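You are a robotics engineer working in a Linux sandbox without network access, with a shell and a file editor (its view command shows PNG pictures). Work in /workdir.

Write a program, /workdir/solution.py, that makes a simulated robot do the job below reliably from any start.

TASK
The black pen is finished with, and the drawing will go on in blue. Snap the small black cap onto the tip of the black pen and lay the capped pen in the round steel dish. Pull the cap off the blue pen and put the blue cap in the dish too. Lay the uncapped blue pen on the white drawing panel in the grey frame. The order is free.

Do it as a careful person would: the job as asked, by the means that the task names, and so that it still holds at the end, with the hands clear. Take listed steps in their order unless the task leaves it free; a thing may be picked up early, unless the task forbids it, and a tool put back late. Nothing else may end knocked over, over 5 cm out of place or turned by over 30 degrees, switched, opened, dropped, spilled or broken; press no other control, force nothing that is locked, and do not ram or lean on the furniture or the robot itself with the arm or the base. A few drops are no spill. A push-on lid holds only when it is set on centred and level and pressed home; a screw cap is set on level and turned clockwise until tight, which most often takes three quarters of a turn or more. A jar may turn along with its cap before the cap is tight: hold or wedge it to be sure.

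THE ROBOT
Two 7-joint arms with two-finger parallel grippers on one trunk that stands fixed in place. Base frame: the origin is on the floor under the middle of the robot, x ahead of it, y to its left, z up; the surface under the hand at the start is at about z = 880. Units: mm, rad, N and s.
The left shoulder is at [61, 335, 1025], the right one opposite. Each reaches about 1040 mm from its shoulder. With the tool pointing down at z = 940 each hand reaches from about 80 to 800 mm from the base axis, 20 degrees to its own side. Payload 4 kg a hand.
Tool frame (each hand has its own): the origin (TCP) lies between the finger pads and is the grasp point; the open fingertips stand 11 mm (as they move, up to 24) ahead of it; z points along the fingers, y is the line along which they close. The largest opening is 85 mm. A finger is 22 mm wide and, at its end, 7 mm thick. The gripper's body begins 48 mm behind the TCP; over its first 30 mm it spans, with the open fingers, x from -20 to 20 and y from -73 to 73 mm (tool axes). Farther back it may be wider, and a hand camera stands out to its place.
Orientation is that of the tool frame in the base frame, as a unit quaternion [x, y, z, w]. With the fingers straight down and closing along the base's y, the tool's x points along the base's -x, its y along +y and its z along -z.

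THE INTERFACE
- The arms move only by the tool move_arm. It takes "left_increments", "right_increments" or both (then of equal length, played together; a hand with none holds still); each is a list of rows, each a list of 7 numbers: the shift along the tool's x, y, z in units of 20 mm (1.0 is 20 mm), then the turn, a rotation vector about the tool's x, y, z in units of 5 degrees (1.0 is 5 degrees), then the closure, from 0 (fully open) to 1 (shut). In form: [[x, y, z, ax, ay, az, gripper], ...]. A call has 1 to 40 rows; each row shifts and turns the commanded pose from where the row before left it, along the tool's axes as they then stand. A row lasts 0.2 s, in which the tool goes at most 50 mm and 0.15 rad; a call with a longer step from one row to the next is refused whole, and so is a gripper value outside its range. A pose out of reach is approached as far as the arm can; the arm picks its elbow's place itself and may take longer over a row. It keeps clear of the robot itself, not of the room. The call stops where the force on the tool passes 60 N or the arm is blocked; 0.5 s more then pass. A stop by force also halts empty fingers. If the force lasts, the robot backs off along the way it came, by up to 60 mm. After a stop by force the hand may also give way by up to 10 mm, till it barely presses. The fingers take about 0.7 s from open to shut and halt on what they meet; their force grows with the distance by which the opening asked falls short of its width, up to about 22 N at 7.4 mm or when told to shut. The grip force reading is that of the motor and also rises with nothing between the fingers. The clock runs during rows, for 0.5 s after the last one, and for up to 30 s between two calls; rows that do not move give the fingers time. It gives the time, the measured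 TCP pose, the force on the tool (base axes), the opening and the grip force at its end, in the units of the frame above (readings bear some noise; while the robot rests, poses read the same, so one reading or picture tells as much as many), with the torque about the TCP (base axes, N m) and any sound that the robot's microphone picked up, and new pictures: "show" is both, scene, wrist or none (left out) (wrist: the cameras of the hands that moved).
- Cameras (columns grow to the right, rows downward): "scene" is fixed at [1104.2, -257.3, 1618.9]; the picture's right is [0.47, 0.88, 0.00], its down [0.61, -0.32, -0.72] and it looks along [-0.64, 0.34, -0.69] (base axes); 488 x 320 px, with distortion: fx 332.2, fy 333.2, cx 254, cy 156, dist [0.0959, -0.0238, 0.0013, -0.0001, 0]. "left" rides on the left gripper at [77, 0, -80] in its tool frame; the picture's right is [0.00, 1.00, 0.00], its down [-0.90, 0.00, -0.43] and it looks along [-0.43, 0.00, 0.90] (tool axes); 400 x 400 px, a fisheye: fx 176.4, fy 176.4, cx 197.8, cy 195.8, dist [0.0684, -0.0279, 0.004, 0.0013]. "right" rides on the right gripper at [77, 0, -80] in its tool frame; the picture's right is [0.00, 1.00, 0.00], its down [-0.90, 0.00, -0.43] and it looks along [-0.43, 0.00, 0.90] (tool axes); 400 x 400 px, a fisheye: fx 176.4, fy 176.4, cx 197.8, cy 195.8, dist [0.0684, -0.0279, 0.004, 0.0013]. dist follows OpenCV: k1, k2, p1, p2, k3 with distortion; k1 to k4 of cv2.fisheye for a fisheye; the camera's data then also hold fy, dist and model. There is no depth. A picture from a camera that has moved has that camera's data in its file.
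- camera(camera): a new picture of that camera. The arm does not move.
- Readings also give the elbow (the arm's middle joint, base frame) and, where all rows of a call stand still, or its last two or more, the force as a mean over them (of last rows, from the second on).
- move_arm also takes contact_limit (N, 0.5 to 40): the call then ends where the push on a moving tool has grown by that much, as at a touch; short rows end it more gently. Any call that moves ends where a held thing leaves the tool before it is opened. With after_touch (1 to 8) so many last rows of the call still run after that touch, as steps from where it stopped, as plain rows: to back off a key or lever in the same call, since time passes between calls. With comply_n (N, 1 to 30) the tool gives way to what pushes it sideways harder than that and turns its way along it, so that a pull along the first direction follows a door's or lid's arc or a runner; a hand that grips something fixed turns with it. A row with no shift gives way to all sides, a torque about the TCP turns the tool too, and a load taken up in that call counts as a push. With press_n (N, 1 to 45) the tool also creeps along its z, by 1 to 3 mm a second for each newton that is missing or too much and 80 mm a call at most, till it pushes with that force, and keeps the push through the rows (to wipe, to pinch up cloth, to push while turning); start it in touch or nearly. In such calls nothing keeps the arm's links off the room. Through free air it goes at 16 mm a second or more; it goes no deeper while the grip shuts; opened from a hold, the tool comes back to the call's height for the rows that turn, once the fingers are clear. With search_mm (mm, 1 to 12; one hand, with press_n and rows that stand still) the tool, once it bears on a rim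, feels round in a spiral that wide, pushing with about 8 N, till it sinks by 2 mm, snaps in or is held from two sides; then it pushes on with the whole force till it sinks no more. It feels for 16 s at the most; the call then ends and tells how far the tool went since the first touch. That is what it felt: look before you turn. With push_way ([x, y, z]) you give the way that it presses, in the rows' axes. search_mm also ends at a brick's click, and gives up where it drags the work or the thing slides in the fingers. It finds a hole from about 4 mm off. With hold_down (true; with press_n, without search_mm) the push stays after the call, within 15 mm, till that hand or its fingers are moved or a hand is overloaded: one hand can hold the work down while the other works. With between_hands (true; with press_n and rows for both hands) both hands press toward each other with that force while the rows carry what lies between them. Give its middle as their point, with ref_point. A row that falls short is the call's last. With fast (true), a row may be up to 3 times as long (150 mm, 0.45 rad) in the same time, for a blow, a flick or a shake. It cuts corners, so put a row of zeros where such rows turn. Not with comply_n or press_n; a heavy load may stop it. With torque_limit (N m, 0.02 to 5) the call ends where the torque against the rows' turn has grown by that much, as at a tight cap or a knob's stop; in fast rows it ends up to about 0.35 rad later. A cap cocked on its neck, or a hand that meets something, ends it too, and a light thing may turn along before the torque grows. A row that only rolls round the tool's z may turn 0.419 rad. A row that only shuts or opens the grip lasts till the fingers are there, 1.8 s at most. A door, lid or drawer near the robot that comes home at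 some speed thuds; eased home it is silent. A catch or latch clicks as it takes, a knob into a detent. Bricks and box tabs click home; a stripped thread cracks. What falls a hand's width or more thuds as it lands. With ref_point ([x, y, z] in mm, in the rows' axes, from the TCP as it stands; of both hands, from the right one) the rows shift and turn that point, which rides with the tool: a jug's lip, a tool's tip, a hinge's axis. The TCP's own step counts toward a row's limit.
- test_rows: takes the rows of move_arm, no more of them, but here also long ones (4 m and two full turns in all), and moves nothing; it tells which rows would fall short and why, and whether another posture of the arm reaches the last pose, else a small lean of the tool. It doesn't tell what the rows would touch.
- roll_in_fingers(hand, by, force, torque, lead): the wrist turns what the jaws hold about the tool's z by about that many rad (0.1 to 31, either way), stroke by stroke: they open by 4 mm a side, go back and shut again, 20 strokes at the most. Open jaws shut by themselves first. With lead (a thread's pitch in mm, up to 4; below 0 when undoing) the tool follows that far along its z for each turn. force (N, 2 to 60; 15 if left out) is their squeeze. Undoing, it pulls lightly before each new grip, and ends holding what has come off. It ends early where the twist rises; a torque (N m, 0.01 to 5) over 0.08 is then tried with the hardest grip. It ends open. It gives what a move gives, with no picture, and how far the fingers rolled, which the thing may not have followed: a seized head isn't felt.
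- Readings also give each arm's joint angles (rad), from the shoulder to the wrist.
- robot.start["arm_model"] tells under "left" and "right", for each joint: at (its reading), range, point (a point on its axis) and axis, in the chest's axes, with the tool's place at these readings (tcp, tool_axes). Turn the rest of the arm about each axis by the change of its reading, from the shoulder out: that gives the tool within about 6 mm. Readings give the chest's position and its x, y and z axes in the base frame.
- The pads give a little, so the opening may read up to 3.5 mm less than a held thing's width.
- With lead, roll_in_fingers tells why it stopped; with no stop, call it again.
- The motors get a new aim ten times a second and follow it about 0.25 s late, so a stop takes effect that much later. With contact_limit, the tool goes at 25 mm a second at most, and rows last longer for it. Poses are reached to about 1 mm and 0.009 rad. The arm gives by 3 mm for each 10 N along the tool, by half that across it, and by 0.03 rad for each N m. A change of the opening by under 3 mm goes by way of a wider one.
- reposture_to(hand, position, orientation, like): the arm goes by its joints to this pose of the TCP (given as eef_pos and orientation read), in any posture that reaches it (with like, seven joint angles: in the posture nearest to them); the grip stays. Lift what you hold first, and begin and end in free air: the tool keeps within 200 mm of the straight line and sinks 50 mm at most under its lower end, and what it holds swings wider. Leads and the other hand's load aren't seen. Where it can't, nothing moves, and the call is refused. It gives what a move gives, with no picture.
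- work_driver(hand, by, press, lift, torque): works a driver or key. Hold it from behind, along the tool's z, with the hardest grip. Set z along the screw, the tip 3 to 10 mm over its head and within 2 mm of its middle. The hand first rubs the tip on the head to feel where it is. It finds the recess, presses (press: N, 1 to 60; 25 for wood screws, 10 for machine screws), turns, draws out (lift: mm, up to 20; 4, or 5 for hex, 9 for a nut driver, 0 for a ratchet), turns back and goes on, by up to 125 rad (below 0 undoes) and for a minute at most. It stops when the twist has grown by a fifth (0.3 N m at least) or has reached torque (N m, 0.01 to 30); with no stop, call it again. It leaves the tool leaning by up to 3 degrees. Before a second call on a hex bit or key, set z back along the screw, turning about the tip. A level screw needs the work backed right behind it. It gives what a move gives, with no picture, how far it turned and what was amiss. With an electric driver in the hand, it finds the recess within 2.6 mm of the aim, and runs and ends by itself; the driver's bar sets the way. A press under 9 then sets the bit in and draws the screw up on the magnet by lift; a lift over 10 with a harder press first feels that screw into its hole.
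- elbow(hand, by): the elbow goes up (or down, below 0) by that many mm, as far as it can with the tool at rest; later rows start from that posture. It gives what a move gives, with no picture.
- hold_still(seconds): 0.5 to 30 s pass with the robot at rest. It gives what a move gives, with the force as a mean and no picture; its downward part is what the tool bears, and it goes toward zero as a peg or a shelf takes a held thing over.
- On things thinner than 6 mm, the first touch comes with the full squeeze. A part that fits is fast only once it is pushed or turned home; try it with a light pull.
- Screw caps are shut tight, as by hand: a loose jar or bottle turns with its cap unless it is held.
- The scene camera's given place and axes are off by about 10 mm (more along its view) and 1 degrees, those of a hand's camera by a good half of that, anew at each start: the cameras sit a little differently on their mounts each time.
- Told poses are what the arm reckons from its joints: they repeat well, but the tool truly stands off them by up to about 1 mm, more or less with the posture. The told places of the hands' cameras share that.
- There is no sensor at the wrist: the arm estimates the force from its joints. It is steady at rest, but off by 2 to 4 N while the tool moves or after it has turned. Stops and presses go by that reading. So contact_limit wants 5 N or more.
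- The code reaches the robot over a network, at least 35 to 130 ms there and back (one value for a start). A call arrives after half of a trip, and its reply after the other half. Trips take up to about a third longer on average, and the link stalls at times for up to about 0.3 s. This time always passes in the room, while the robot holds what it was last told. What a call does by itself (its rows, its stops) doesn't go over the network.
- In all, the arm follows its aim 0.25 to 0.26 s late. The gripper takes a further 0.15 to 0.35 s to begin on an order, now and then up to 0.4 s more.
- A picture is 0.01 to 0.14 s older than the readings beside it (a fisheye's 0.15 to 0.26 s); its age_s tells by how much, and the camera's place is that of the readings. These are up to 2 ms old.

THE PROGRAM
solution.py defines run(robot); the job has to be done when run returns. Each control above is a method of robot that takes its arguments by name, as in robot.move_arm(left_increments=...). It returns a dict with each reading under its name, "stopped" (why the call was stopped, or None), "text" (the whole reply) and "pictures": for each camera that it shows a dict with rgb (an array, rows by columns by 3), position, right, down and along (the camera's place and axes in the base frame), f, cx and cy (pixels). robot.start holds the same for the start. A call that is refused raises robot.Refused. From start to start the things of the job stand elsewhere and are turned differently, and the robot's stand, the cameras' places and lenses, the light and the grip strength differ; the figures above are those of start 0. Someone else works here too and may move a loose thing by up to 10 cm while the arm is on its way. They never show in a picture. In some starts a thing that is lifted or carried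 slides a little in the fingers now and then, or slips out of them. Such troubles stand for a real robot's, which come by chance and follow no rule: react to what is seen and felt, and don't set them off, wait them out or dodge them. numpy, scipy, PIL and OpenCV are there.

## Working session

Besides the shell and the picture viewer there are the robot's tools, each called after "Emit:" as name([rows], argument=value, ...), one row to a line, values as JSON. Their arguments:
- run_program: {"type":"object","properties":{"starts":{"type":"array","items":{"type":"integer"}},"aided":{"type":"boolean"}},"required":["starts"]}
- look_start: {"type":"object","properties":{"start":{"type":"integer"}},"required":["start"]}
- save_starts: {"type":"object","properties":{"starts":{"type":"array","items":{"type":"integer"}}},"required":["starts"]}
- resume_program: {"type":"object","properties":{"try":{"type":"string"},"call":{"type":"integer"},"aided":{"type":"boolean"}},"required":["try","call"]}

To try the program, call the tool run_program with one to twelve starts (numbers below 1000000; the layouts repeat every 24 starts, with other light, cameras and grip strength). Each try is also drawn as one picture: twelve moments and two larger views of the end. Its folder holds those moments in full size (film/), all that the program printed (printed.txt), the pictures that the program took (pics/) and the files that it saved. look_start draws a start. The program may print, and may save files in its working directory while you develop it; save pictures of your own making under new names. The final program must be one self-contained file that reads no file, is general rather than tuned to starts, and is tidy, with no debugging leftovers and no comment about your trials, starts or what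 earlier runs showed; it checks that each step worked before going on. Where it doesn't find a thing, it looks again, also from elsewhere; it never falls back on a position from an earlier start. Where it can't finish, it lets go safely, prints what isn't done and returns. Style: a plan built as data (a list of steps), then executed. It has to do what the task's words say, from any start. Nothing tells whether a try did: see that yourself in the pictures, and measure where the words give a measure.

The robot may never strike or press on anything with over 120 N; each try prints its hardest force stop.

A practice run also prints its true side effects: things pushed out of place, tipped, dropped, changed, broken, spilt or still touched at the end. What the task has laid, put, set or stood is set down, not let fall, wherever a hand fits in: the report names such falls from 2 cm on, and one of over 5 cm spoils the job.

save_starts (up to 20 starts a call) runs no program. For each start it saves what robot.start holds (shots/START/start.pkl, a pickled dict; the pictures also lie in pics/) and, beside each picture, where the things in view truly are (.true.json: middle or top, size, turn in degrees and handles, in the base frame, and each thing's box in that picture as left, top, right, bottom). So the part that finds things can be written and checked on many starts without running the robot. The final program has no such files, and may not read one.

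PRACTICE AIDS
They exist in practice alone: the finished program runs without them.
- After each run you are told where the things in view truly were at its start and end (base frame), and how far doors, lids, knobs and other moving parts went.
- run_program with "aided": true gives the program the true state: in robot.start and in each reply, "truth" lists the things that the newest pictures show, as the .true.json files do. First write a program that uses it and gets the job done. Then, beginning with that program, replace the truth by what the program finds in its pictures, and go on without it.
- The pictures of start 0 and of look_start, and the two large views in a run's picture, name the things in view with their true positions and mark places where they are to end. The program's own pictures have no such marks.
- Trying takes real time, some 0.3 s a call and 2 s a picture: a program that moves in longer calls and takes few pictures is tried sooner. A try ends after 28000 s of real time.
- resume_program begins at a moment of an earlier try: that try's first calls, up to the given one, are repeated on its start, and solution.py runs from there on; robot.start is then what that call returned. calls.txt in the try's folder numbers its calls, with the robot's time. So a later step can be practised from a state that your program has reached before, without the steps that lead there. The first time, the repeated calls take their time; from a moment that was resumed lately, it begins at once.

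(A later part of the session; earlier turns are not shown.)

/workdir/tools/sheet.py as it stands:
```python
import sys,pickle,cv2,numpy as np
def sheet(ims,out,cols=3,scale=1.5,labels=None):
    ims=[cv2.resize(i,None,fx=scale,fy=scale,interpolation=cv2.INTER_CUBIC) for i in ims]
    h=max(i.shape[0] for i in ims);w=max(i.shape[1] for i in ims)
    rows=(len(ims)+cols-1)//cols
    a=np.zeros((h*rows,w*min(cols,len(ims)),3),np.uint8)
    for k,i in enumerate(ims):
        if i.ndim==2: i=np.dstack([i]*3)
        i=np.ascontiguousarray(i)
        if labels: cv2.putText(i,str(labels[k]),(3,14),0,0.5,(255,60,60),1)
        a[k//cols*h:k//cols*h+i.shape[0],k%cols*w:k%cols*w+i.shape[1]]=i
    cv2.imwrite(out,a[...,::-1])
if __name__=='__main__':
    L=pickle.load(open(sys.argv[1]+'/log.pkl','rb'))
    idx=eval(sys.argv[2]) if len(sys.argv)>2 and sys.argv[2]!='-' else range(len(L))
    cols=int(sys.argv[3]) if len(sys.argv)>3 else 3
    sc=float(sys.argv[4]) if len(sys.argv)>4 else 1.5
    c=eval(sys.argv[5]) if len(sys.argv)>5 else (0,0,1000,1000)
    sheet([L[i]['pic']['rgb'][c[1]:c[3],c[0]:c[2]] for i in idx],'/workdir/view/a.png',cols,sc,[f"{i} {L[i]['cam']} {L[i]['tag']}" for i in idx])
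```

View /workdir/view/a.png

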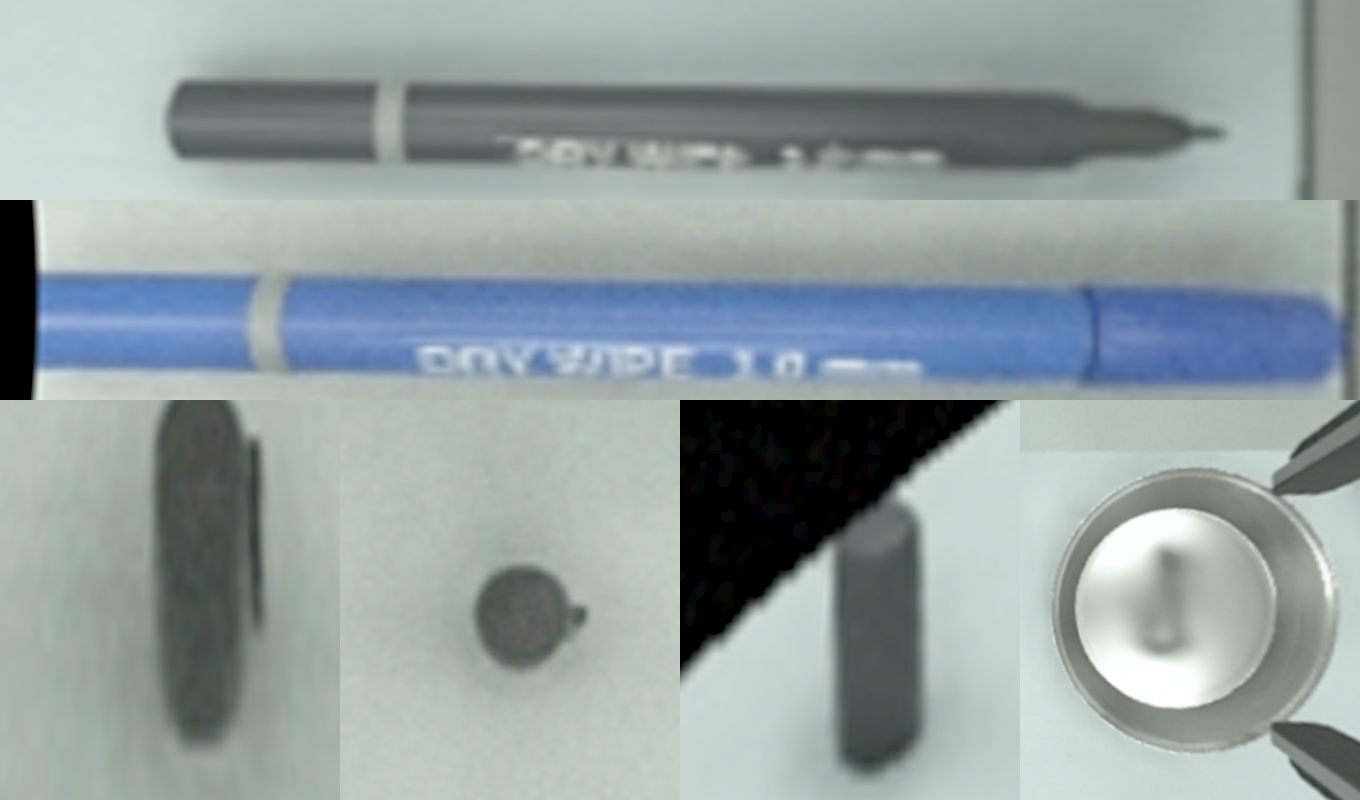

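Emit:
run_program(starts=[0], aided=true)

```text
start 0: the program ran to its end; ended at 28 s after 35 calls; force stops 0; side effects: none; picture: runs/004_start0/film.png
truly, at the start (base frame, mm): pen middle [559.0, 99.0, 885.0], turned -90.0 degrees; steel parts dish middle [477.0, 511.0, 901.0], turned 174.0 degrees; pen middle [558.0, -150.0, 886.0], turned -90.0 degrees; white drawing panel top [798.0, 174.0, 885.0], turned -90.0 degrees; pen cap middle [500.0, -31.0, 893.0], turned -90.0 degrees; pen cap middle [621.0, -151.0, 885.0], turned -90.0 degrees; wavy front clamp lever middle [691.0, 365.0, 894.0], turned to -0.0 degrees (shut 0.0, open 90.0); wavy contour stand middle [719.0, 396.0, 1019.0], turned -135.0 degrees; pen cap middle [730.0, -373.0, 893.0], turned -70.0 degrees; wavy rear clamp lever middle [741.0, 415.0, 894.0], turned to -0.0 degrees (shut 0.0, open 90.0)
truly, at the end (base frame, mm): pen middle [559.0, 99.0, 885.0], turned -90.0 degrees; steel parts dish middle [477.0, 511.0, 901.0], turned 174.0 degrees; pen middle [558.0, -150.0, 886.0], turned -90.0 degrees; white drawing panel top [798.0, 174.0, 885.0], turned -90.0 degrees; pen cap middle [500.0, -31.0, 893.0], turned -90.0 degrees; pen cap middle [621.0, -151.0, 885.0], turned -90.0 degrees; wavy front clamp lever middle [691.0, 365.0, 894.0], turned to -0.0 degrees (shut 0.0, open 90.0); wavy contour stand middle [719.0, 396.0, 1019.0], turned -135.0 degrees; pen cap middle [730.0, -373.0, 893.0], turned -70.0 degrees; wavy rear clamp lever middle [741.0, 415.0, 894.0], turned to -0.0 degrees (shut 0.0, open 90.0)
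truly, parts that move: wavy front clamp lever turns from 0 (shut) to 90 (open) degrees: -0 at the start, -0 to -0 on the way, -0 at the end; wavy rear clamp lever turns from 0 (shut) to 90 (open) degrees: -0 at the start, -0 to -0 on the way, -0 at the end
ow 1, 2 (row 1: joint 6, 7 at its end (1 is at the shoulder); short by 1.0 mm and 0.262 rad; another posture of the arm reaches the last pose)', 'right hand would fall short': 'row 1, 2 (row 1: joint 6, 7 at its end (1 is at the shoulder); short by 1.0 mm and 0.262 rad; another posture of the arm reaches the last pose)', 'truth': [{'name': 'pen', 'centre': [559.0, 99.0, 885.0], 'size': [11.0, 11.0, 137.0], 'yaw': -90.0, 'tilt': 90, 'foot_top_z': [877.0, 893.0]}, {'name': 'steel parts dish', 'centre': [477.0, 511.0, 901.0], 'size': [150.0, 146.0, 42.0], 'yaw': 174.0, 'tilt': 0, 'foot_top_z': [880.0, 922.0]}, {'name': 'pen', 'centre': [558.0, -150.0, 886.0], 'size': [11.0, 11.0, 137.0], 'yaw': -90.0, 'tilt': 90, 'foot_top_z': [878.0, 894.0]}, {'name': 'white drawing panel', 'top': [798.0, 174.0, 885.0], 'size': [250.0, 150.0], 'yaw': -90.0}, {'name': 'pen cap', 'centre': [500.0, -31.0, 893.0], 'size': [13.0, 12.0, 27.0], 'yaw': -90.0, 'tilt': 0, 'foot_top_z': [880.0, 907.0]}, {'name': 'pen cap', 'centre': [621.0, -151.0, 885.0], 'size': [13.0, 12.0, 27.0], 'yaw': -90.0, 'tilt': 90, 'foot_top_z': [877.0, 894.0]}, {'name': 'wavy front clamp lever', 'centre': [691.0, 365.0, 894.0], 'handles': [[677.0, 352.0, 895.0]], 'moves': 'turns', 'axis': [-0.71, 0.71, 0.0], 'pivot': [700.0, 375.0, 891.0], 'now': -0.0, 'shut_open': [0.0, 90.0]}, {'name': 'wavy contour stand', 'centre': [719.0, 396.0, 1019.0], 'size': [116.0, 39.0, 285.0], 'yaw': -135.0, 'tilt': 0, 'foot_top_z': [876.0, 1161.0]}, {'name': 'pen cap', 'centre': [730.0, -373.0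, 893.0], 'size': [13.0, 12.0, 27.0], 'yaw': -70.0, 'tilt': 0, 'foot_top_z': [880.0, 907.0]}, {'name': 'wavy rear clamp lever', 'centre': [741.0, 415.0, 894.0], 'handles': [[727.0, 402.0, 895.0]], 'moves': 'turns', 'axis': [-0.71, 0.71, 0.0], 'pivot': [750.0, 425.0, 891.0], 'now': -0.0, 'shut_open': [0.0, 90.0]}], 'pictures': {}}
t21.0 right [ 441.3 -128.2 1111.3]  F [0.6, 1.2, 0.1] M [-0.11, 0.2, -0.01] w 68.0 0.0  
t22.2 right [ 441.3 -128.2 1111.3]  F [0.8, 1.3, 0.0] M [-0.1, 0.19, 0.0] w 51.2 0.0  
t23.5 right [ 441.3 -128.2 1111.3]  F [0.7, 1.3, 0.1] M [-0.07, 0.17, 0.01] w 34.0 0.0  
t24.5 right [ 441.3 -128.2 1111.3]  F [0.8, 1.3, 0.3] M [-0.05, 0.18, 0.05] w 25.2 0.0  
t25.4 right [ 441.3 -128.2 1111.3]  F [0.7, 1.3, 0.2] M [-0.03, 0.19, 0.04] w 17.2 0.2  
t26.6 right [ 441.3 -128.2 1111.3]  F [0.5, 1.2, 0.3] M [-0.03, 0.16, 0.04] w 8.4 0.1  
t27.8 right [ 441.3 -128.2 1111.3]  F [0.8, 1.2, 0.3] M [-0.05, 0.21, -0.01] w 0.0 16.5
```

```bash
cd /workdir && cut -c1-330 runs/004_start0/printed.txt | head -28
```

```text
[0, 0, 0] t1.3 right [ 441.6 -128.5 1111.7]  F [-0.1, -0.2, -0.1] M [0.03, -0.05, 0.01] w 85.2 0.1  
[0, 0, 0] t2.0 right [ 441.6 -128.5 1111.7]  F [-0.2, -0.1, -0.2] M [0.01, -0.05, 0.02] w 85.2 0.1  
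[1, 0, 0] t2.8 right [ 440.5 -127.9 1111.6]  F [-0.4, -0.6, -0.4] M [0.08, -0.07, 0.02] w 85.2 0.0  
[0, 0, 0] t3.5 right [ 440.6 -128.  1111.7]  F [-0.5, -0.4, -0.4] M [0.04, -0.09, 0.01] w 85.2 0.0  
[1, 0, 0] t4.3 right [ 439.  -128.7 1111.5]  F [-0.3, -0.1, -0.1] M [0.04, -0.04, 0.01] w 85.2 0.2  
[1, 0, 0] t5.1 right [ 438.  -128.  1111.9]  F [-0.7, -0.9, 0.0] M [0.09, -0.1, 0.06] w 85.2 0.0  
[-1, 0, 0] t5.8 right [ 439.2 -128.6 1111.8]  F [-1.3, -0.8, 0.2] M [0.13, -0.13, 0.05] w 85.2 0.1  
[-1, 0, 0] t6.6 right [ 440.6 -128.  1111.6]  F [-1.8, -1.1, 0.3] M [0.18, -0.33, -0.05] w 85.2 0.0  
[-1, 0, 0] t7.4 right [ 441.4 -128.6 1111.5]  F [-2.4, -0.2, 0.6] M [0.09, -0.4, 0.01] w 85.2 0.2  
[0, 0.5, 0] t8.1 right [ 441.3 -128.5 1111.4]  F [-2.3, -0.1, 0.7] M [0.06, -0.39, 0.01] w 85.2 0.1  
[0, 0.5, 0] t8.9 right [ 441.7 -127.6 1111.6]  F [-2.3, -0.3, 0.7] M [0.07, -0.43, -0.06] w 85.2 0.2  
[0, 0.5, 0] t9.7 right [ 441.7 -127.7 1111.6]  F [-2.3, 0.0, 0.8] M [0.02, -0.44, -0.05] w 85.2 0.2  
[0, -1.5, 0] t10.4 right [ 441.1 -128.7 1111.7]  F [-2.1, 0.3, 0.2] M [0.02, -0.38, -0.04] w 85.2 0.1  
[0, 0, 40] t11.2 right [ 441.4 -128.  1071.8]  F [-0.4, 0.6, 1.7] M [0.07, -0.12, -0.1] w 85.2 0.1  
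[0, 0, 0] t11.9 right [ 441.3 -128.2 1071.7]  F [-0.1, 0.3, 1.4] M [0.06, -0.07, -0.15] w 85.2 0.0  
[0, 0, -40] t12.7 right [ 441.4 -128.8 1111.6]  F [-0.3, -0.4, -1.1] M [0.03, -0.06, -0.14] w 85.2 0.1  
[0, 0, 0] t13.5 right [ 441.4 -128.8 1111.7]  F [-0.1, -0.4, -0.7] M [-0.01, 0.1, -0.21] w 85.2 0.1  
[40, 0, 0] t14.2 right [ 400.9 -129.  1111.5]  F [-0.1, 0.0, -0.1] M [0.15, -0.03, 0.12] w 85.2 0.1  
[0, 0, 0] t15.0 right [ 400.9 -128.5 1112. ]  F [-0.5, 0.5, -0.2] M [0.02, -0.1, 0.16] w 85.2 0.2  
[-40, 0, 0] t15.8 right [ 441.7 -128.  1111.6]  F [-0.6, 0.7, 0.4] M [0.03, 0.14, -0.01] w 85.2 0.1  
[0, 0, 0] t16.5 right [ 441.3 -128.7 1111.3]  F [-0.7, 0.8, 0.1] M [0.03, 0.1, 0.03] w 85.2 0.0  
[0, 40, 0] t17.3 right [ 441.   -88.6 1112.1]  F [-0.7, -0.2, -0.9] M [0.05, -0.12, 0.0] w 85.2 0.0  
[0, 0, 0] t18.1 right [ 441.   -89.  1111.8]  F [-1.2, 0.1, -0.6] M [-0.08, -0.19, -0.07] w 85.2 0.0  
[0, -40, 0] t18.9 right [ 441.1 -128.5 1111.6]  F [0.4, 1.5, 0.4] M [-0.16, 0.19, -0.09] w 85.2 0.1  
[0, 0, 0] t19.6 right [ 441.3 -128.2 1111.3]  F [0.4, 1.4, 0.0] M [-0.13, 0.17, 0.0] w 85.2 0.2  
{'stopped': None, 'text': 'right hand would fall short: row 2 (row 2: joint 6 at its end (1 is at the shoulder); short by 298.0 mm and 0.0 rad; no clear posture reaches the last pose from here)', 'right hand would fall short': 'row 2 (row 2: joint 6 at its end (1 is at the shoulder); short by 298.0 mm and 0.0 rad; no clear postu
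{'stopped': None, 'text': 'every row is in reach', 'every row is in reach': '', 'truth': [{'name': 'pen', 'centre': [559.0, 99.0, 885.0], 'size': [11.0, 11.0, 137.0], 'yaw': -90.0, 'tilt': 90, 'foot_top_z': [877.0, 893.0]}, {'name': 'steel parts dish', 'centre': [477.0, 511.0, 901.0], 'size': [150.0, 146.0, 42.0], 'yaw': 174.0, 
{'stopped': None, 'text': 'right hand would fall short: row 1, 2 (row 1: joint 6, 7 at its end (1 is at the shoulder); short by 1.0 mm and 0.262 rad; another posture of the arm reaches the last pose)', 'right hand would fall short': 'row 1, 2 (row 1: joint 6, 7 at its end (1 is at the shoulder); short by 1.0 mm and 0.262 rad; an
```

```bash
cd /workdir && cat > src/lib1.py <<'E'
import pickle
import numpy as np
import cv2
from scipy.spatial.transform import Rotation as Rot
np.set_printoptions(precision=2, suppress=True, linewidth=200)
X, Y, Z = np.eye(3)
A = lambda *a: np.array(a, float)
def unit(v):
    v = np.asarray(v, float)
    return v / np.linalg.norm(v)
def turn(axis, deg):
    return Rot.from_rotvec(unit(axis) * np.radians(deg)).as_matrix()
def down(yaw, pitch=0, roll=0):
    return turn(Z, yaw) @ turn(X, roll) @ np.diag([1., -1, -1]) @ turn(Y, pitch)
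def split(h, M):
    ax = np.cross(-Z, M[:, 2]); s = np.linalg.norm(ax)
    lean = ax / max(s, 1e-12) * np.arctan2(s, -M[2, 2])
    x = Rot.from_rotvec(-lean).apply(M[:, 0])
    c = -30 if h == 'left' else 30
    return lean, (np.degrees(np.arctan2(x[1], x[0])) - c + 180) % 360 - 180 + c
class Bot:
    def __init__(s, robot):
        s.r = robot; s.last = robot.start
        s.g = {h: (1.0 if robot.start[h + '_gripper_width'] < 15 else max(0, 1 - robot.start[h + '_gripper_width'] / 85)) for h in ('left', 'right')}
        s.cmd = {h: s.pose(h) for h in s.g}
        s.log = []
    def pose(s, h):
        return np.array(s.last[h + '_eef_pos'], float), Rot.from_quat(s.last[h + '_orientation']).as_matrix()
    def rows(s, h, p, M, n):
        p0, M0 = s.cmd[h]; l0, y0 = split(h, M0); l1, y1 = split(h, M)
        out = []; C = M0
        for i in range(1, n + 1):
            t = i / n
            D = Rot.from_rotvec(l0 + t * (l1 - l0)).as_matrix() @ down(y0 + t * (y1 - y0))
            out.append([*(C.T @ (p - p0) / n / 20), *(Rot.from_matrix(C.T @ D).as_rotvec(degrees=True) / 5), s.g[h]])
            C = D
        return [[float(v) for v in r] for r in out]
    def go(s, step=30, rest=0, say=True, **kw):
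        t = {h: kw.pop(h) for h in ('left', 'right') if h in kw}
        n = 1
        for h, (p, M, *g) in t.items():
            p0, M0 = s.cmd[h]; l0, y0 = split(h, M0); l1, y1 = split(h, M)
            n = max(n, int(np.ceil(np.linalg.norm(p - p0) / step)), int(np.ceil(np.hypot(np.linalg.norm(l1 - l0), np.radians(y1 - y0)) / 0.11)))
            if g: s.g[h] = g[0]
        for h, (p, M, *g) in t.items():
            kw[h + '_increments'] = s.rows(h, np.array(p, float), M, n) + [[0] * 6 + [s.g[h]]] * rest
        s.last = s.r.move_arm(**kw)
        for h in t:
            s.cmd[h] = s.pose(h) if s.last['stopped'] else (np.array(t[h][0], float), t[h][1])
            if say: s.say(h, t[h])
        return s.last
    def by(s, h, d, **kw):
        return s.go(**{h: (s.cmd[h][0] + d, s.cmd[h][1])}, **kw)
    def say(s, h, t=None):
        l = s.last; p, M = s.pose(h)
        e = '' if t is None else 'e%s %.1f' % (np.round(p - t[0], 1), np.degrees(Rot.from_matrix(M.T @ t[1]).magnitude()))
        ex = {k: v for k, v in l.items() if not k.startswith(('left_', 'right_', 'chest', 'left joints', 'right joints')) and k not in ('text', 'time', 'pictures', 'truth', 'stopped')}
        print('t%.0f' % l['time'], h[0], p, e, 'F', l[h + '_force'], 'w', l[h + '_gripper_width'], l[h + '_grasp_force'], l['stopped'] or '', ex or '')
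    def grip(s, h, w):
        s.g[h] = 1 - w / 85
        s.last = s.r.move_arm(**{h + '_increments': [[0] * 6 + [s.g[h]]]})
        s.say(h)
    def pic(s, c, tag='', tr=False):
        r = s.r.camera(camera=c)
        s.log.append(dict(tag=tag, cam=c, pic=r['pictures'][c], truth=r.get('truth'), cmd=dict(s.cmd), read={k: v for k, v in s.last.items() if k not in ('pictures', 'truth', 'arm_model')}))
        pickle.dump(s.log, open('log.pkl', 'wb'))
        if tr: print('  truth', tag, [(t['name'], t['centre'], t['yaw'], t['tilt']) for t in r['truth'] if t['name'].startswith('pen') and t['size'][0] < 20 and t['centre'][1] > -350])
        return r
def hold(P, M, q):
    return np.asarray(P, float) - M @ np.asarray(q, float), M
E
cat > src/e1.py <<'E'
def run(robot):
    b = Bot(robot)
    b.go(left=(A(500, 200, 1000), down(0)), right=(A(470, -120, 1000), down(0)))
    b.pic('left'); b.pic('right')
    b.go(left=(A(559, 99, 930), down(0), 1 - 28 / 85))
    b.by('left', -35 * Z, step=2, contact_limit=6)
    b.by('left', 2 * Z, rest=2)
    b.grip('left', 0)
    ql = b.cmd['left'][1].T @ (A(559 + 68.5, 99, 885.5) - b.cmd['left'][0]); ql[1] = 0
    b.by('left', 45 * Z, step=10)
    b.pic('left', 'held', True)
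    P = A(480, 30, 935)
    Ml = down(-90, 0, -45); Mr = down(90, 70, -45)
    print(Ml, Mr, ql)
    b.go(left=hold(P + 100 * Y, Ml, ql))
    qr = A(0, 0, 24) + 12 * A(np.sin(np.radians(20)), 0, np.cos(np.radians(20)))
    Mc = down(90, -20)
    b.go(right=(*hold(A(500, -30, 920), Mc, qr), 1 - 30 / 85))
    b.pic('right')
    b.by('right', -40 * Z, step=10)
    b.grip('right', 0)
    b.by('right', 45 * Z, step=10)
    b.pic('right', 'held', True)
    b.go(right=hold(P - 50 * Y, Mr, qr))
    b.go(right=hold(P - 8 * Y, Mr, qr), left=hold(P, Ml, ql))
    print(b.last['left_joint angles'], b.last['right_joint angles'], b.last['left_elbow'], b.last['right_elbow'])
    b.pic('left', 'pre', True); b.pic('right', 'pre'); b.pic('scene')
E
cat src/lib1.py src/e1.py > solution.py
```

```text
(no output)
```

Emit:
run_program(starts=[0], aided=true)

```text
start 0: the program ran to its end; ended at 33 s after 21 calls; force stops 0; side effects: spare pen3/cap tipped; spare pen3 is still touched; spare pen3/cap is still touched; picture: runs/005_start0/film.png
truly, at the start (base frame, mm): pen middle [559.0, 99.0, 885.0], turned -90.0 degrees; steel parts dish middle [477.0, 511.0, 901.0], turned 174.0 degrees; pen middle [558.0, -150.0, 886.0], turned -90.0 degrees; white drawing panel top [798.0, 174.0, 885.0], turned -90.0 degrees; pen cap middle [500.0, -31.0, 893.0], turned -90.0 degrees; pen cap middle [621.0, -151.0, 885.0], turned -90.0 degrees; wavy front clamp lever middle [691.0, 365.0, 894.0], turned to -0.0 degrees (shut 0.0, open 90.0); wavy contour stand middle [719.0, 396.0, 1019.0], turned -135.0 degrees; pen cap middle [730.0, -373.0, 893.0], turned -70.0 degrees; wavy rear clamp lever middle [741.0, 415.0, 894.0], turned to -0.0 degrees (shut 0.0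, open 90.0)
truly, at the end (base frame, mm): pen middle [487.0, 178.0, 936.0], turned -176.0 degrees; steel parts dish middle [477.0, 511.0, 901.0], turned 174.0 degrees; pen middle [558.0, -150.0, 886.0], turned -90.0 degrees; white drawing panel top [798.0, 174.0, 885.0], turned -90.0 degrees; pen cap middle [479.0, -24.0, 933.0], turned 0.0 degrees; pen cap middle [621.0, -151.0, 885.0], turned -90.0 degrees; wavy front clamp lever middle [691.0, 365.0, 894.0], turned to -0.0 degrees (shut 0.0, open 90.0); white drawing panel middle [798.0, 167.0, 884.0], turned -90.0 degrees; drawing frame middle [800.0, 175.0, 883.0], turned -90.0 degrees; wavy contour stand middle [719.0, 396.0, 1019.0], turned -135.0 degrees; wavy rear clamp lever middle [741.0, 415.0, 894.0], turned to -0.0 degrees (shut 0.0, open 90.0); pen middle [809.0, 267.0, 894.0], turned 107.0 degrees; spiral front clamp lever middle [791.0, 415.0, 894.0], turned to -0.0 degrees (shut 0.0, open 90.0); spiral contour stand middle [819.0, 446.0, 1029.0], turned -135.0 degrees; spiral rear clamp lever middle [841.0, 465.0, 894.0], turned to -0.0 degrees (shut 0.0, open 90.0)
truly, parts that move: wavy front clamp lever turns from 0 (shut) to 90 (open) degrees: -0 at the start, -0 to -0 on the way, -0 at the end; wavy rear clamp lever turns from 0 (shut) to 90 (open) degrees: -0 at the start, -0 to -0 on the way, -0 at the end; spiral front clamp lever turns from 0 (shut) to 90 (open) degrees: -0 at the start, -0 to -0 on the way, -0 at the end; pen drawer slides from 0 (shut) to 400 (open) mm: 0 at the start, 0 to 0 on the way, 0 at the end; spiral rear clamp lever turns from 0 (shut) to 90 (open) degrees: -0 at the start, -0 to -0 on the way, -0 at the end
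17 (left hand): the force on the tool changed by as much as was asked; the commanded pose now lies on the row's line, as far along as the tool got {'stopped in row 17 (left hand)': "the force on the tool changed by as much as was asked; the commanded pose now lies on the row's line, as far along as the tool got"}
t13 l [559.2  99.3 905.8] e[0.1 0.  0.1] 0.1 F [0.3, 0.5, 0.5] w 28.0 0.0  
t15 l [559.2  99.3 905.7]  F [0.6, 0.2, 0.7] w 10.8 21.8  
t16 l [558.8  99.4 950.7] e[-0.3  0.1  0. ] 0.1 F [0.1, 0.0, 0.4] w 10.8 21.7  
  truth held [('pen', [558.0, 100.0, 931.0], -90.0, 90), ('pen', [558.0, -150.0, 886.0], -90.0, 90), ('pen cap', [500.0, -31.0, 893.0], -90.0, 0), ('pen cap', [621.0, -151.0, 885.0], -90.0, 90)]
[[ 0.   -0.71 -0.71]
 [-1.   -0.   -0.  ]
 [ 0.    0.71 -0.71]] [[-0.66  0.71  0.24]
 [ 0.34 -0.    0.94]
 [ 0.66  0.71 -0.24]] [68.36  0.   20.34]
t20 l [498.5 192.8 950.3] e[ 4.1 -5.6  0.9] 5.9 F [5.9, 0.3, 2.1] w 10.8 21.9  {'left hand out of reach, approached as far as the arm can': 'row 17 (row 17: joint 6 at its end (1 is at the shoulder); short by 7.0 mm and 0.105 rad)'}
t24 r [499.1 -21.1 953.3] e[-0.9  0.7 -1.3] 0.2 F [0.9, -2.0, 0.0] w 29.6 0.1  
t25 r [499.1 -22.4 912.8] e[-0.9 -0.6 -1.8] 0.2 F [0.8, -0.8, -0.1] w 29.6 0.1  
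t26 r [499.1 -22.4 913. ]  F [0.8, -0.8, -0.1] w 11.6 21.1  
t28 r [499.7 -21.8 958.8] e[-0.3 -0.  -0.8] 0.3 F [2.0, -0.1, -1.2] w 11.6 22.0  
  truth held [('pen', [485.0, 194.0, 936.0], -176.0, 93), ('pen', [558.0, -150.0, 886.0], -90.0, 90), ('pen cap', [499.0, -30.0, 939.0], -90.0, 0), ('pen cap', [621.0, -151.0, 885.0], -90.0, 90)]
t32 r [473.5 -54.6 940.1] e[-0.7 -0.  -0.7] 0.2 F [-0.9, 3.1, 2.9] w 11.6 21.5  
t33 l [500.7 176.9 950.5] e[ 6.3 78.5  1.1] 6.0 F [4.1, 1.9, -0.5] w 10.8 21.6  {'left hand out of reach, approached as far as the arm can': 'row 1 (row 1: joint 6 at its end (1 is at the shoulder); short by 9.0 mm and 0.017 rad)'}
t33 r [473.2 -44.  939.2] e[ -1.  -31.4  -1.6] 0.2 F [-1.9, 2.6, 2.7] w 11.6 21.6  {'left hand out of reach, approached as far as the arm can': 'row 1 (row 1: joint 6 at its end (1 is at the shoulder); short by 9.0 mm and 0.017 rad)'}
[0.157, 1.023, -0.222, 0.768, -0.045, 2.053, 1.133] [-0.799, 1.435, -1.349, 2.197, 0.227, -0.063, 2.161] [415.1, 279.0, 1245.0] [343.1, -634.9, 1088.0]
  truth pre [('pen', [487.0, 178.0, 936.0], -176.0, 93), ('pen', [558.0, -150.0, 886.0], -90.0, 90), ('pen cap', [479.0, -24.0, 933.0], 0.0, 90), ('pen cap', [621.0, -151.0, 885.0], -90.0, 90)]
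```

```bash
cd /workdir && head -5 runs/005_start0/printed.txt | cut -c1-200; sed -i 's/Ml = down(-90, 0, -45); Mr = down(90, 70, -45)/Ml = down(-90, 0, 45); Mr = down(90, 70, 45)/; /print(Ml, Mr, ql)/d' src/e1.py && cat src/lib1.py src/e1.py > solution.py
```

```text
t6 l [499.6 200.2 999.8] e[-0.4  0.2 -0.2] 0.3 F [-7.9, 1.5, 0.3] w 85.2 0.1  
t6 r [ 470.  -120.   998.5] e[ 0.   0.  -1.5] 0.3 F [1.0, -0.9, 0.9] w 85.2 0.0  
t8 l [559.6  98.7 929.5] e[ 0.6 -0.3 -0.5] 0.2 F [-8.3, 2.1, -0.8] w 28.0 0.1  
t12 l [559.1  99.3 903.7] e[0.1 0.3 8.7] 0.3 F [0.3, 0.0, 0.8] w 28.0 0.3 stopped in row 17 (left hand): the force on the tool changed by as much as was asked; the commanded pose now lies on the row's
t13 l [559.2  99.3 905.8] e[0.1 0.  0.1] 0.1 F [0.3, 0.5, 0.5] w 28.0 0.0  
```

Emit:
run_program(starts=[0], aided=true)

```text
start 0: the program ran to its end; ended at 34 s after 21 calls; force stops 0; side effects: spare pen3/cap tipped; spare pen3 is still touched; spare pen3/cap is still touched; picture: runs/006_start0/film.png
truly, at the start (base frame, mm): pen middle [559.0, 99.0, 885.0], turned -90.0 degrees; steel parts dish middle [477.0, 511.0, 901.0], turned 174.0 degrees; pen middle [558.0, -150.0, 886.0], turned -90.0 degrees; white drawing panel top [798.0, 174.0, 885.0], turned -90.0 degrees; pen cap middle [500.0, -31.0, 893.0], turned -90.0 degrees; pen cap middle [621.0, -151.0, 885.0], turned -90.0 degrees; wavy front clamp lever middle [691.0, 365.0, 894.0], turned to -0.0 degrees (shut 0.0, open 90.0); wavy contour stand middle [719.0, 396.0, 1019.0], turned -135.0 degrees; pen cap middle [730.0, -373.0, 893.0], turned -70.0 degrees; wavy rear clamp lever middle [741.0, 415.0, 894.0], turned to -0.0 degrees (shut 0.0, open 90.0)
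truly, at the end (base frame, mm): pen middle [481.0, 101.0, 936.0], turned 1.0 degrees; steel parts dish middle [477.0, 511.0, 901.0], turned 174.0 degrees; pen middle [558.0, -150.0, 886.0], turned -90.0 degrees; white drawing panel top [798.0, 174.0, 885.0], turned -90.0 degrees; pen cap middle [479.0, 7.0, 934.0], turned -180.0 degrees; pen cap middle [621.0, -151.0, 885.0], turned -90.0 degrees; white drawing panel middle [798.0, 167.0, 884.0], turned -90.0 degrees; drawing frame middle [800.0, 175.0, 883.0], turned -90.0 degrees; wavy front clamp lever middle [691.0, 365.0, 894.0], turned to -0.0 degrees (shut 0.0, open 90.0); wavy contour stand middle [719.0, 396.0, 1019.0], turned -135.0 degrees; pen middle [809.0, 267.0, 894.0], turned 107.0 degrees; wavy rear clamp lever middle [741.0, 415.0, 894.0], turned to -0.0 degrees (shut 0.0, open 90.0)
truly, parts that move: wavy front clamp lever turns from 0 (shut) to 90 (open) degrees: -0 at the start, -0 to -0 on the way, -0 at the end; wavy rear clamp lever turns from 0 (shut) to 90 (open) degrees: -0 at the start, -0 to -0 on the way, -0 at the end; spiral front clamp lever turns from 0 (shut) to 90 (open) degrees: -0 at the start, -0 to -0 on the way, -0 at the end; pen drawer slides from 0 (shut) to 400 (open) mm: 0 at the start, 0 to 0 on the way, 0 at the end; spiral rear clamp lever turns from 0 (shut) to 90 (open) degrees: -0 at the start, -0 to -0 on the way, -0 at the end
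t6 l [500.1 200.1 999.3] e[ 0.1  0.1 -0.7] 0.3 F [-8.2, 1.5, 0.4] w 85.2 0.1  
t6 r [ 470.4 -119.9  998.6] e[ 0.4  0.1 -1.4] 0.1 F [0.7, -0.8, 1.4] w 85.2 0.0  
t8 l [559.5  98.7 929.5] e[ 0.5 -0.3 -0.5] 0.2 F [-7.6, 1.8, -0.4] w 28.0 0.1  
t12 l [558.9  98.7 903.6] e[-0.1 -0.3  8.6] 0.3 F [-0.1, -0.8, 1.1] w 28.0 0.1 stopped in row 17 (left hand): the force on the tool changed by as much as was asked; the commanded pose now lies on the row's line, as far along as the tool got {'stopped in row 17 (left hand)': "the force on the tool changed by as much as was asked; the commanded pose now lies on the row's line, as far along as the tool got"}
t13 l [559.2  99.5 905.7] e[0.3 0.8 0.1] 0.2 F [0.4, -0.4, 0.9] w 28.0 0.1  
t14 l [559.2  99.5 905.6]  F [0.5, -0.5, 0.9] w 10.8 21.3  
t16 l [559.2  99.4 950.5] e[ 0.3  0.7 -0.1] 0.2 F [-0.5, -0.9, 0.0] w 10.8 21.9  
  truth held [('pen', [558.0, 100.0, 930.0], -89.0, 90), ('pen', [558.0, -150.0, 886.0], -90.0, 90), ('pen cap', [500.0, -31.0, 893.0], -90.0, 0), ('pen cap', [621.0, -151.0, 885.0], -90.0, 90)]
t21 l [466.3 200.1 949.2] e[ 0.5  1.5 -0. ] 0.3 F [1.4, -2.2, -0.1] w 10.8 21.8  
t24 r [499.5 -21.2 952.8] e[-0.5  0.6 -1.8] 0.3 F [0.3, -1.5, 0.6] w 29.6 0.1  
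t26 r [499.5 -22.4 912.8] e[-0.5 -0.6 -1.8] 0.1 F [0.9, -0.8, 0.6] w 29.6 0.1  
t27 r [499.4 -22.3 912.9]  F [0.8, -0.8, 0.3] w 11.6 21.7  
t28 r [499.6 -21.7 958.5] e[-0.4  0.1 -1.1] 0.3 F [0.1, -0.8, -2.4] w 11.6 22.4  
  truth held [('pen', [482.0, 201.0, 936.0], -24.0, 90), ('pen', [558.0, -150.0, 886.0], -90.0, 90), ('pen cap', [499.0, -30.0, 939.0], -131.0, 0), ('pen cap', [621.0, -151.0, 885.0], -90.0, 90)]
t32 r [486.2 -54.8 940.5] e[ 0.4 -0.2 -0.3] 0.2 F [2.9, 2.1, 1.0] w 11.6 21.9  
t34 l [465.7  99.  949.3] e[-0.1  0.4  0.1] 0.2 F [1.0, -0.3, -0.9] w 10.8 21.8  
t34 r [484.8 -12.4 939.4] e[-1.   0.2 -1.4] 0.4 F [2.4, -0.2, 1.9] w 11.6 21.3  
[1.292, 0.305, 0.497, 2.267, 1.482, 0.422, -0.63] [-0.426, 1.134, -0.846, 1.641, -0.709, 0.949, 1.419] [101.9, 207.1, 1425.1] [402.0, -494.2, 1207.2]
  truth pre [('pen', [481.0, 101.0, 936.0], 2.0, 90), ('pen', [558.0, -150.0, 886.0], -90.0, 90), ('pen cap', [479.0, 7.0, 934.0], -180.0, 90), ('pen cap', [621.0, -151.0, 885.0], -90.0, 90)]
```

```bash
cd /workdir && cat runs/006_start0/calls.txt | cut -c1-80 | tail -5; python3 tools/sheet.py runs/006_start0 "[0,2,3,5,6,7]" 3 1.4
```

```text
17 32.3 s move_arm
18 33.9 s move_arm
19 33.9 s camera
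20 34.0 s camera
21 34.0 s camera
```

View /workdir/view/a.png

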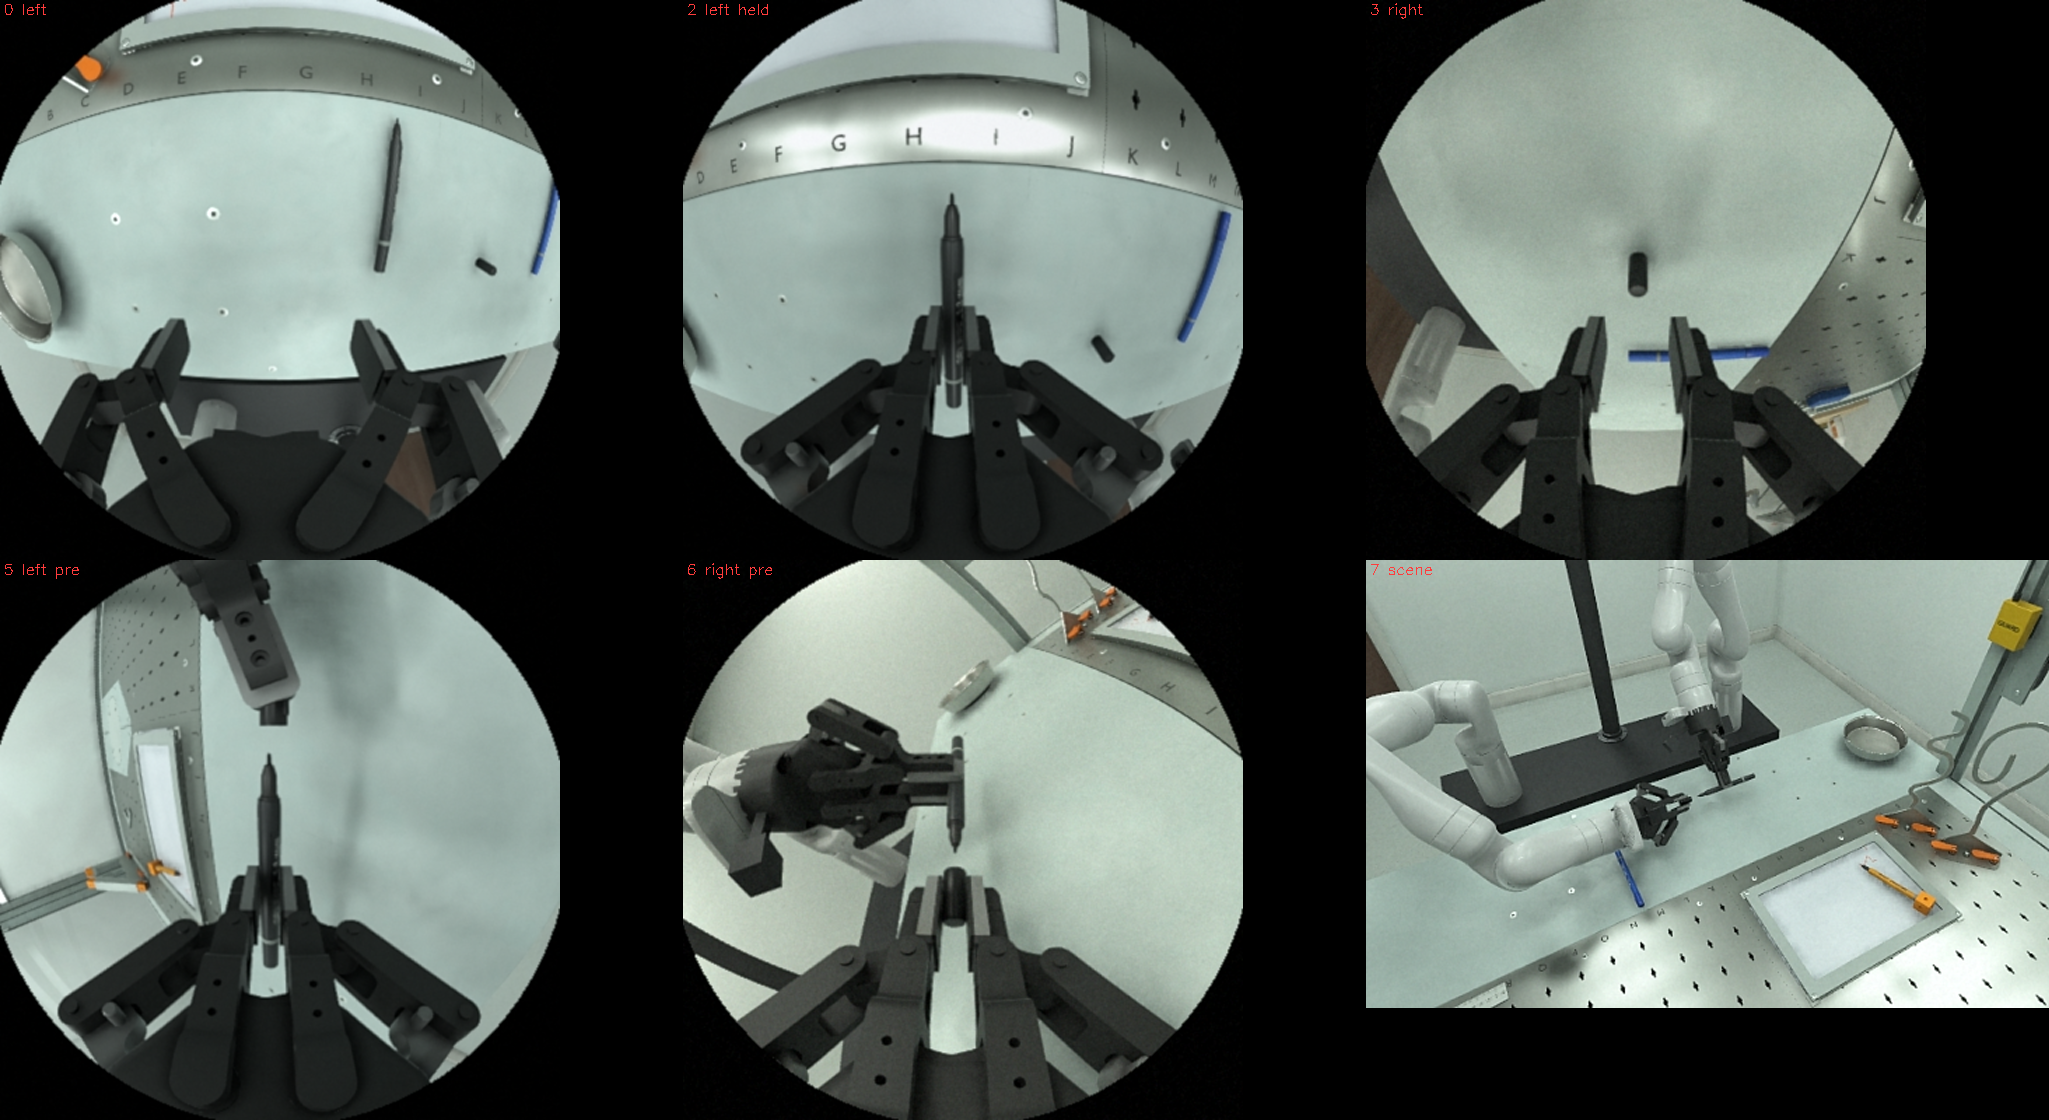

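```bash
cd /workdir && cat > src/e2.py <<'E'
def run(robot):
    b = Bot(robot)
    b.by('right', 18 * Y, step=3)
    for i in range(11):
        b.by('right', 2 * Y, step=1, rest=2); print('      L', b.last['left_eef_pos'], b.last['left_force'])
        if i in (2,6,10): b.pic('left', 'in', True)
    b.by('right', -5 * Y, step=1, rest=2)
    for i in range(8):
        b.by('right', -2 * Y, step=1, rest=2)
    b.pic('left', 'out', True)
E
cat src/lib1.py src/e2.py > solution.py
```

```text
(no output)
```

Emit:
resume_program(try="006_start0", call=21, aided=true)

```text
start 0: the program crashed; ended at 40 s after 5 calls; force stops 0; side effects: spare pen3/cap tipped; spare pen3 is still touched; spare pen3/cap is still touched; picture: runs/007_start0/film.png
truly, at the start (base frame, mm): pen middle [559.0, 99.0, 885.0], turned -90.0 degrees; steel parts dish middle [477.0, 511.0, 901.0], turned 174.0 degrees; pen middle [558.0, -150.0, 886.0], turned -90.0 degrees; white drawing panel top [798.0, 174.0, 885.0], turned -90.0 degrees; pen cap middle [500.0, -31.0, 893.0], turned -90.0 degrees; pen cap middle [621.0, -151.0, 885.0], turned -90.0 degrees; wavy front clamp lever middle [691.0, 365.0, 894.0], turned to -0.0 degrees (shut 0.0, open 90.0); wavy contour stand middle [719.0, 396.0, 1019.0], turned -135.0 degrees; pen cap middle [730.0, -373.0, 893.0], turned -70.0 degrees; wavy rear clamp lever middle [741.0, 415.0, 894.0], turned to -0.0 degrees (shut 0.0, open 90.0)
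truly, at the end (base frame, mm): pen middle [481.0, 101.0, 935.0], turned 9.0 degrees; steel parts dish middle [477.0, 511.0, 901.0], turned 174.0 degrees; pen middle [558.0, -150.0, 886.0], turned -90.0 degrees; white drawing panel top [798.0, 174.0, 885.0], turned -90.0 degrees; pen cap middle [479.0, 30.0, 934.0], turned -180.0 degrees; pen cap middle [621.0, -151.0, 885.0], turned -90.0 degrees; white drawing panel middle [798.0, 167.0, 884.0], turned -90.0 degrees; drawing frame middle [800.0, 175.0, 883.0], turned -90.0 degrees; wavy front clamp lever middle [691.0, 365.0, 894.0], turned to -0.0 degrees (shut 0.0, open 90.0); wavy contour stand middle [719.0, 396.0, 1019.0], turned -135.0 degrees; pen middle [809.0, 267.0, 894.0], turned 107.0 degrees; wavy rear clamp lever middle [741.0, 415.0, 894.0], turned to -0.0 degrees (shut 0.0, open 90.0)
truly, parts that move: wavy front clamp lever turns from 0 (shut) to 90 (open) degrees: -0 at the start, -0 to -0 on the way, -0 at the end; wavy rear clamp lever turns from 0 (shut) to 90 (open) degrees: -0 at the start, -0 to -0 on the way, -0 at the end; spiral front clamp lever turns from 0 (shut) to 90 (open) degrees: -0 at the start, -0 to -0 on the way, -0 at the end; pen drawer slides from 0 (shut) to 400 (open) mm: 0 at the start, 0 to 0 on the way, 0 at the end
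t36 r [484.8   5.6 939.6] e[-0.2  0.2  0.3] 0.0 F [2.6, 0.5, 1.0] w 11.6 21.8  
t37 r [485.    6.6 939.7] e[ 0.  -0.8  0.4] 0.2 F [2.8, 0.5, 1.5] w 11.6 21.9  
      L [465.6, 99.9, 949.2] [1.5, -1.0, -1.8]
t39 r [484.5   8.7 939.8] e[-0.5 -0.7  0.5] 0.3 F [3.3, 1.1, 1.4] w 11.6 21.8  
      L [465.6, 99.5, 949.2] [0.3, -2.0, -1.2]
t40 r [484.9  10.9 939.3] e[-0.1 -0.5  0. ] 0.3 F [2.9, 0.4, 2.4] w 11.6 22.2  
      L [465.7, 99.6, 949.0] [-0.1, -1.5, -1.3]
Traceback (most recent call last):
  File "solution.py", line 76, in run
    if i in (2,6,10): b.pic('left', 'in', True)
                      ~~~~~^^^^^^^^^^^^^^^^^^^^
  File "solution.py", line 67, in pic
    if tr: print('  truth', tag, [(t['name'], t['centre'], t['yaw'], t['tilt']) for t in r['truth'] if t['name'].startswith('pen') and t['size'][0] < 20 and t['centre'][1] > -350])
                                                                                                                                       ~^^^^^^^^
KeyError: 'size'
```

```bash
cd /workdir && sed -i "s/t\['name'\].startswith('pen') and/t['name'] in ('pen', 'pen cap') and/" src/lib1.py && cat src/lib1.py src/e2.py > solution.py
```

```text
(no output)
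```

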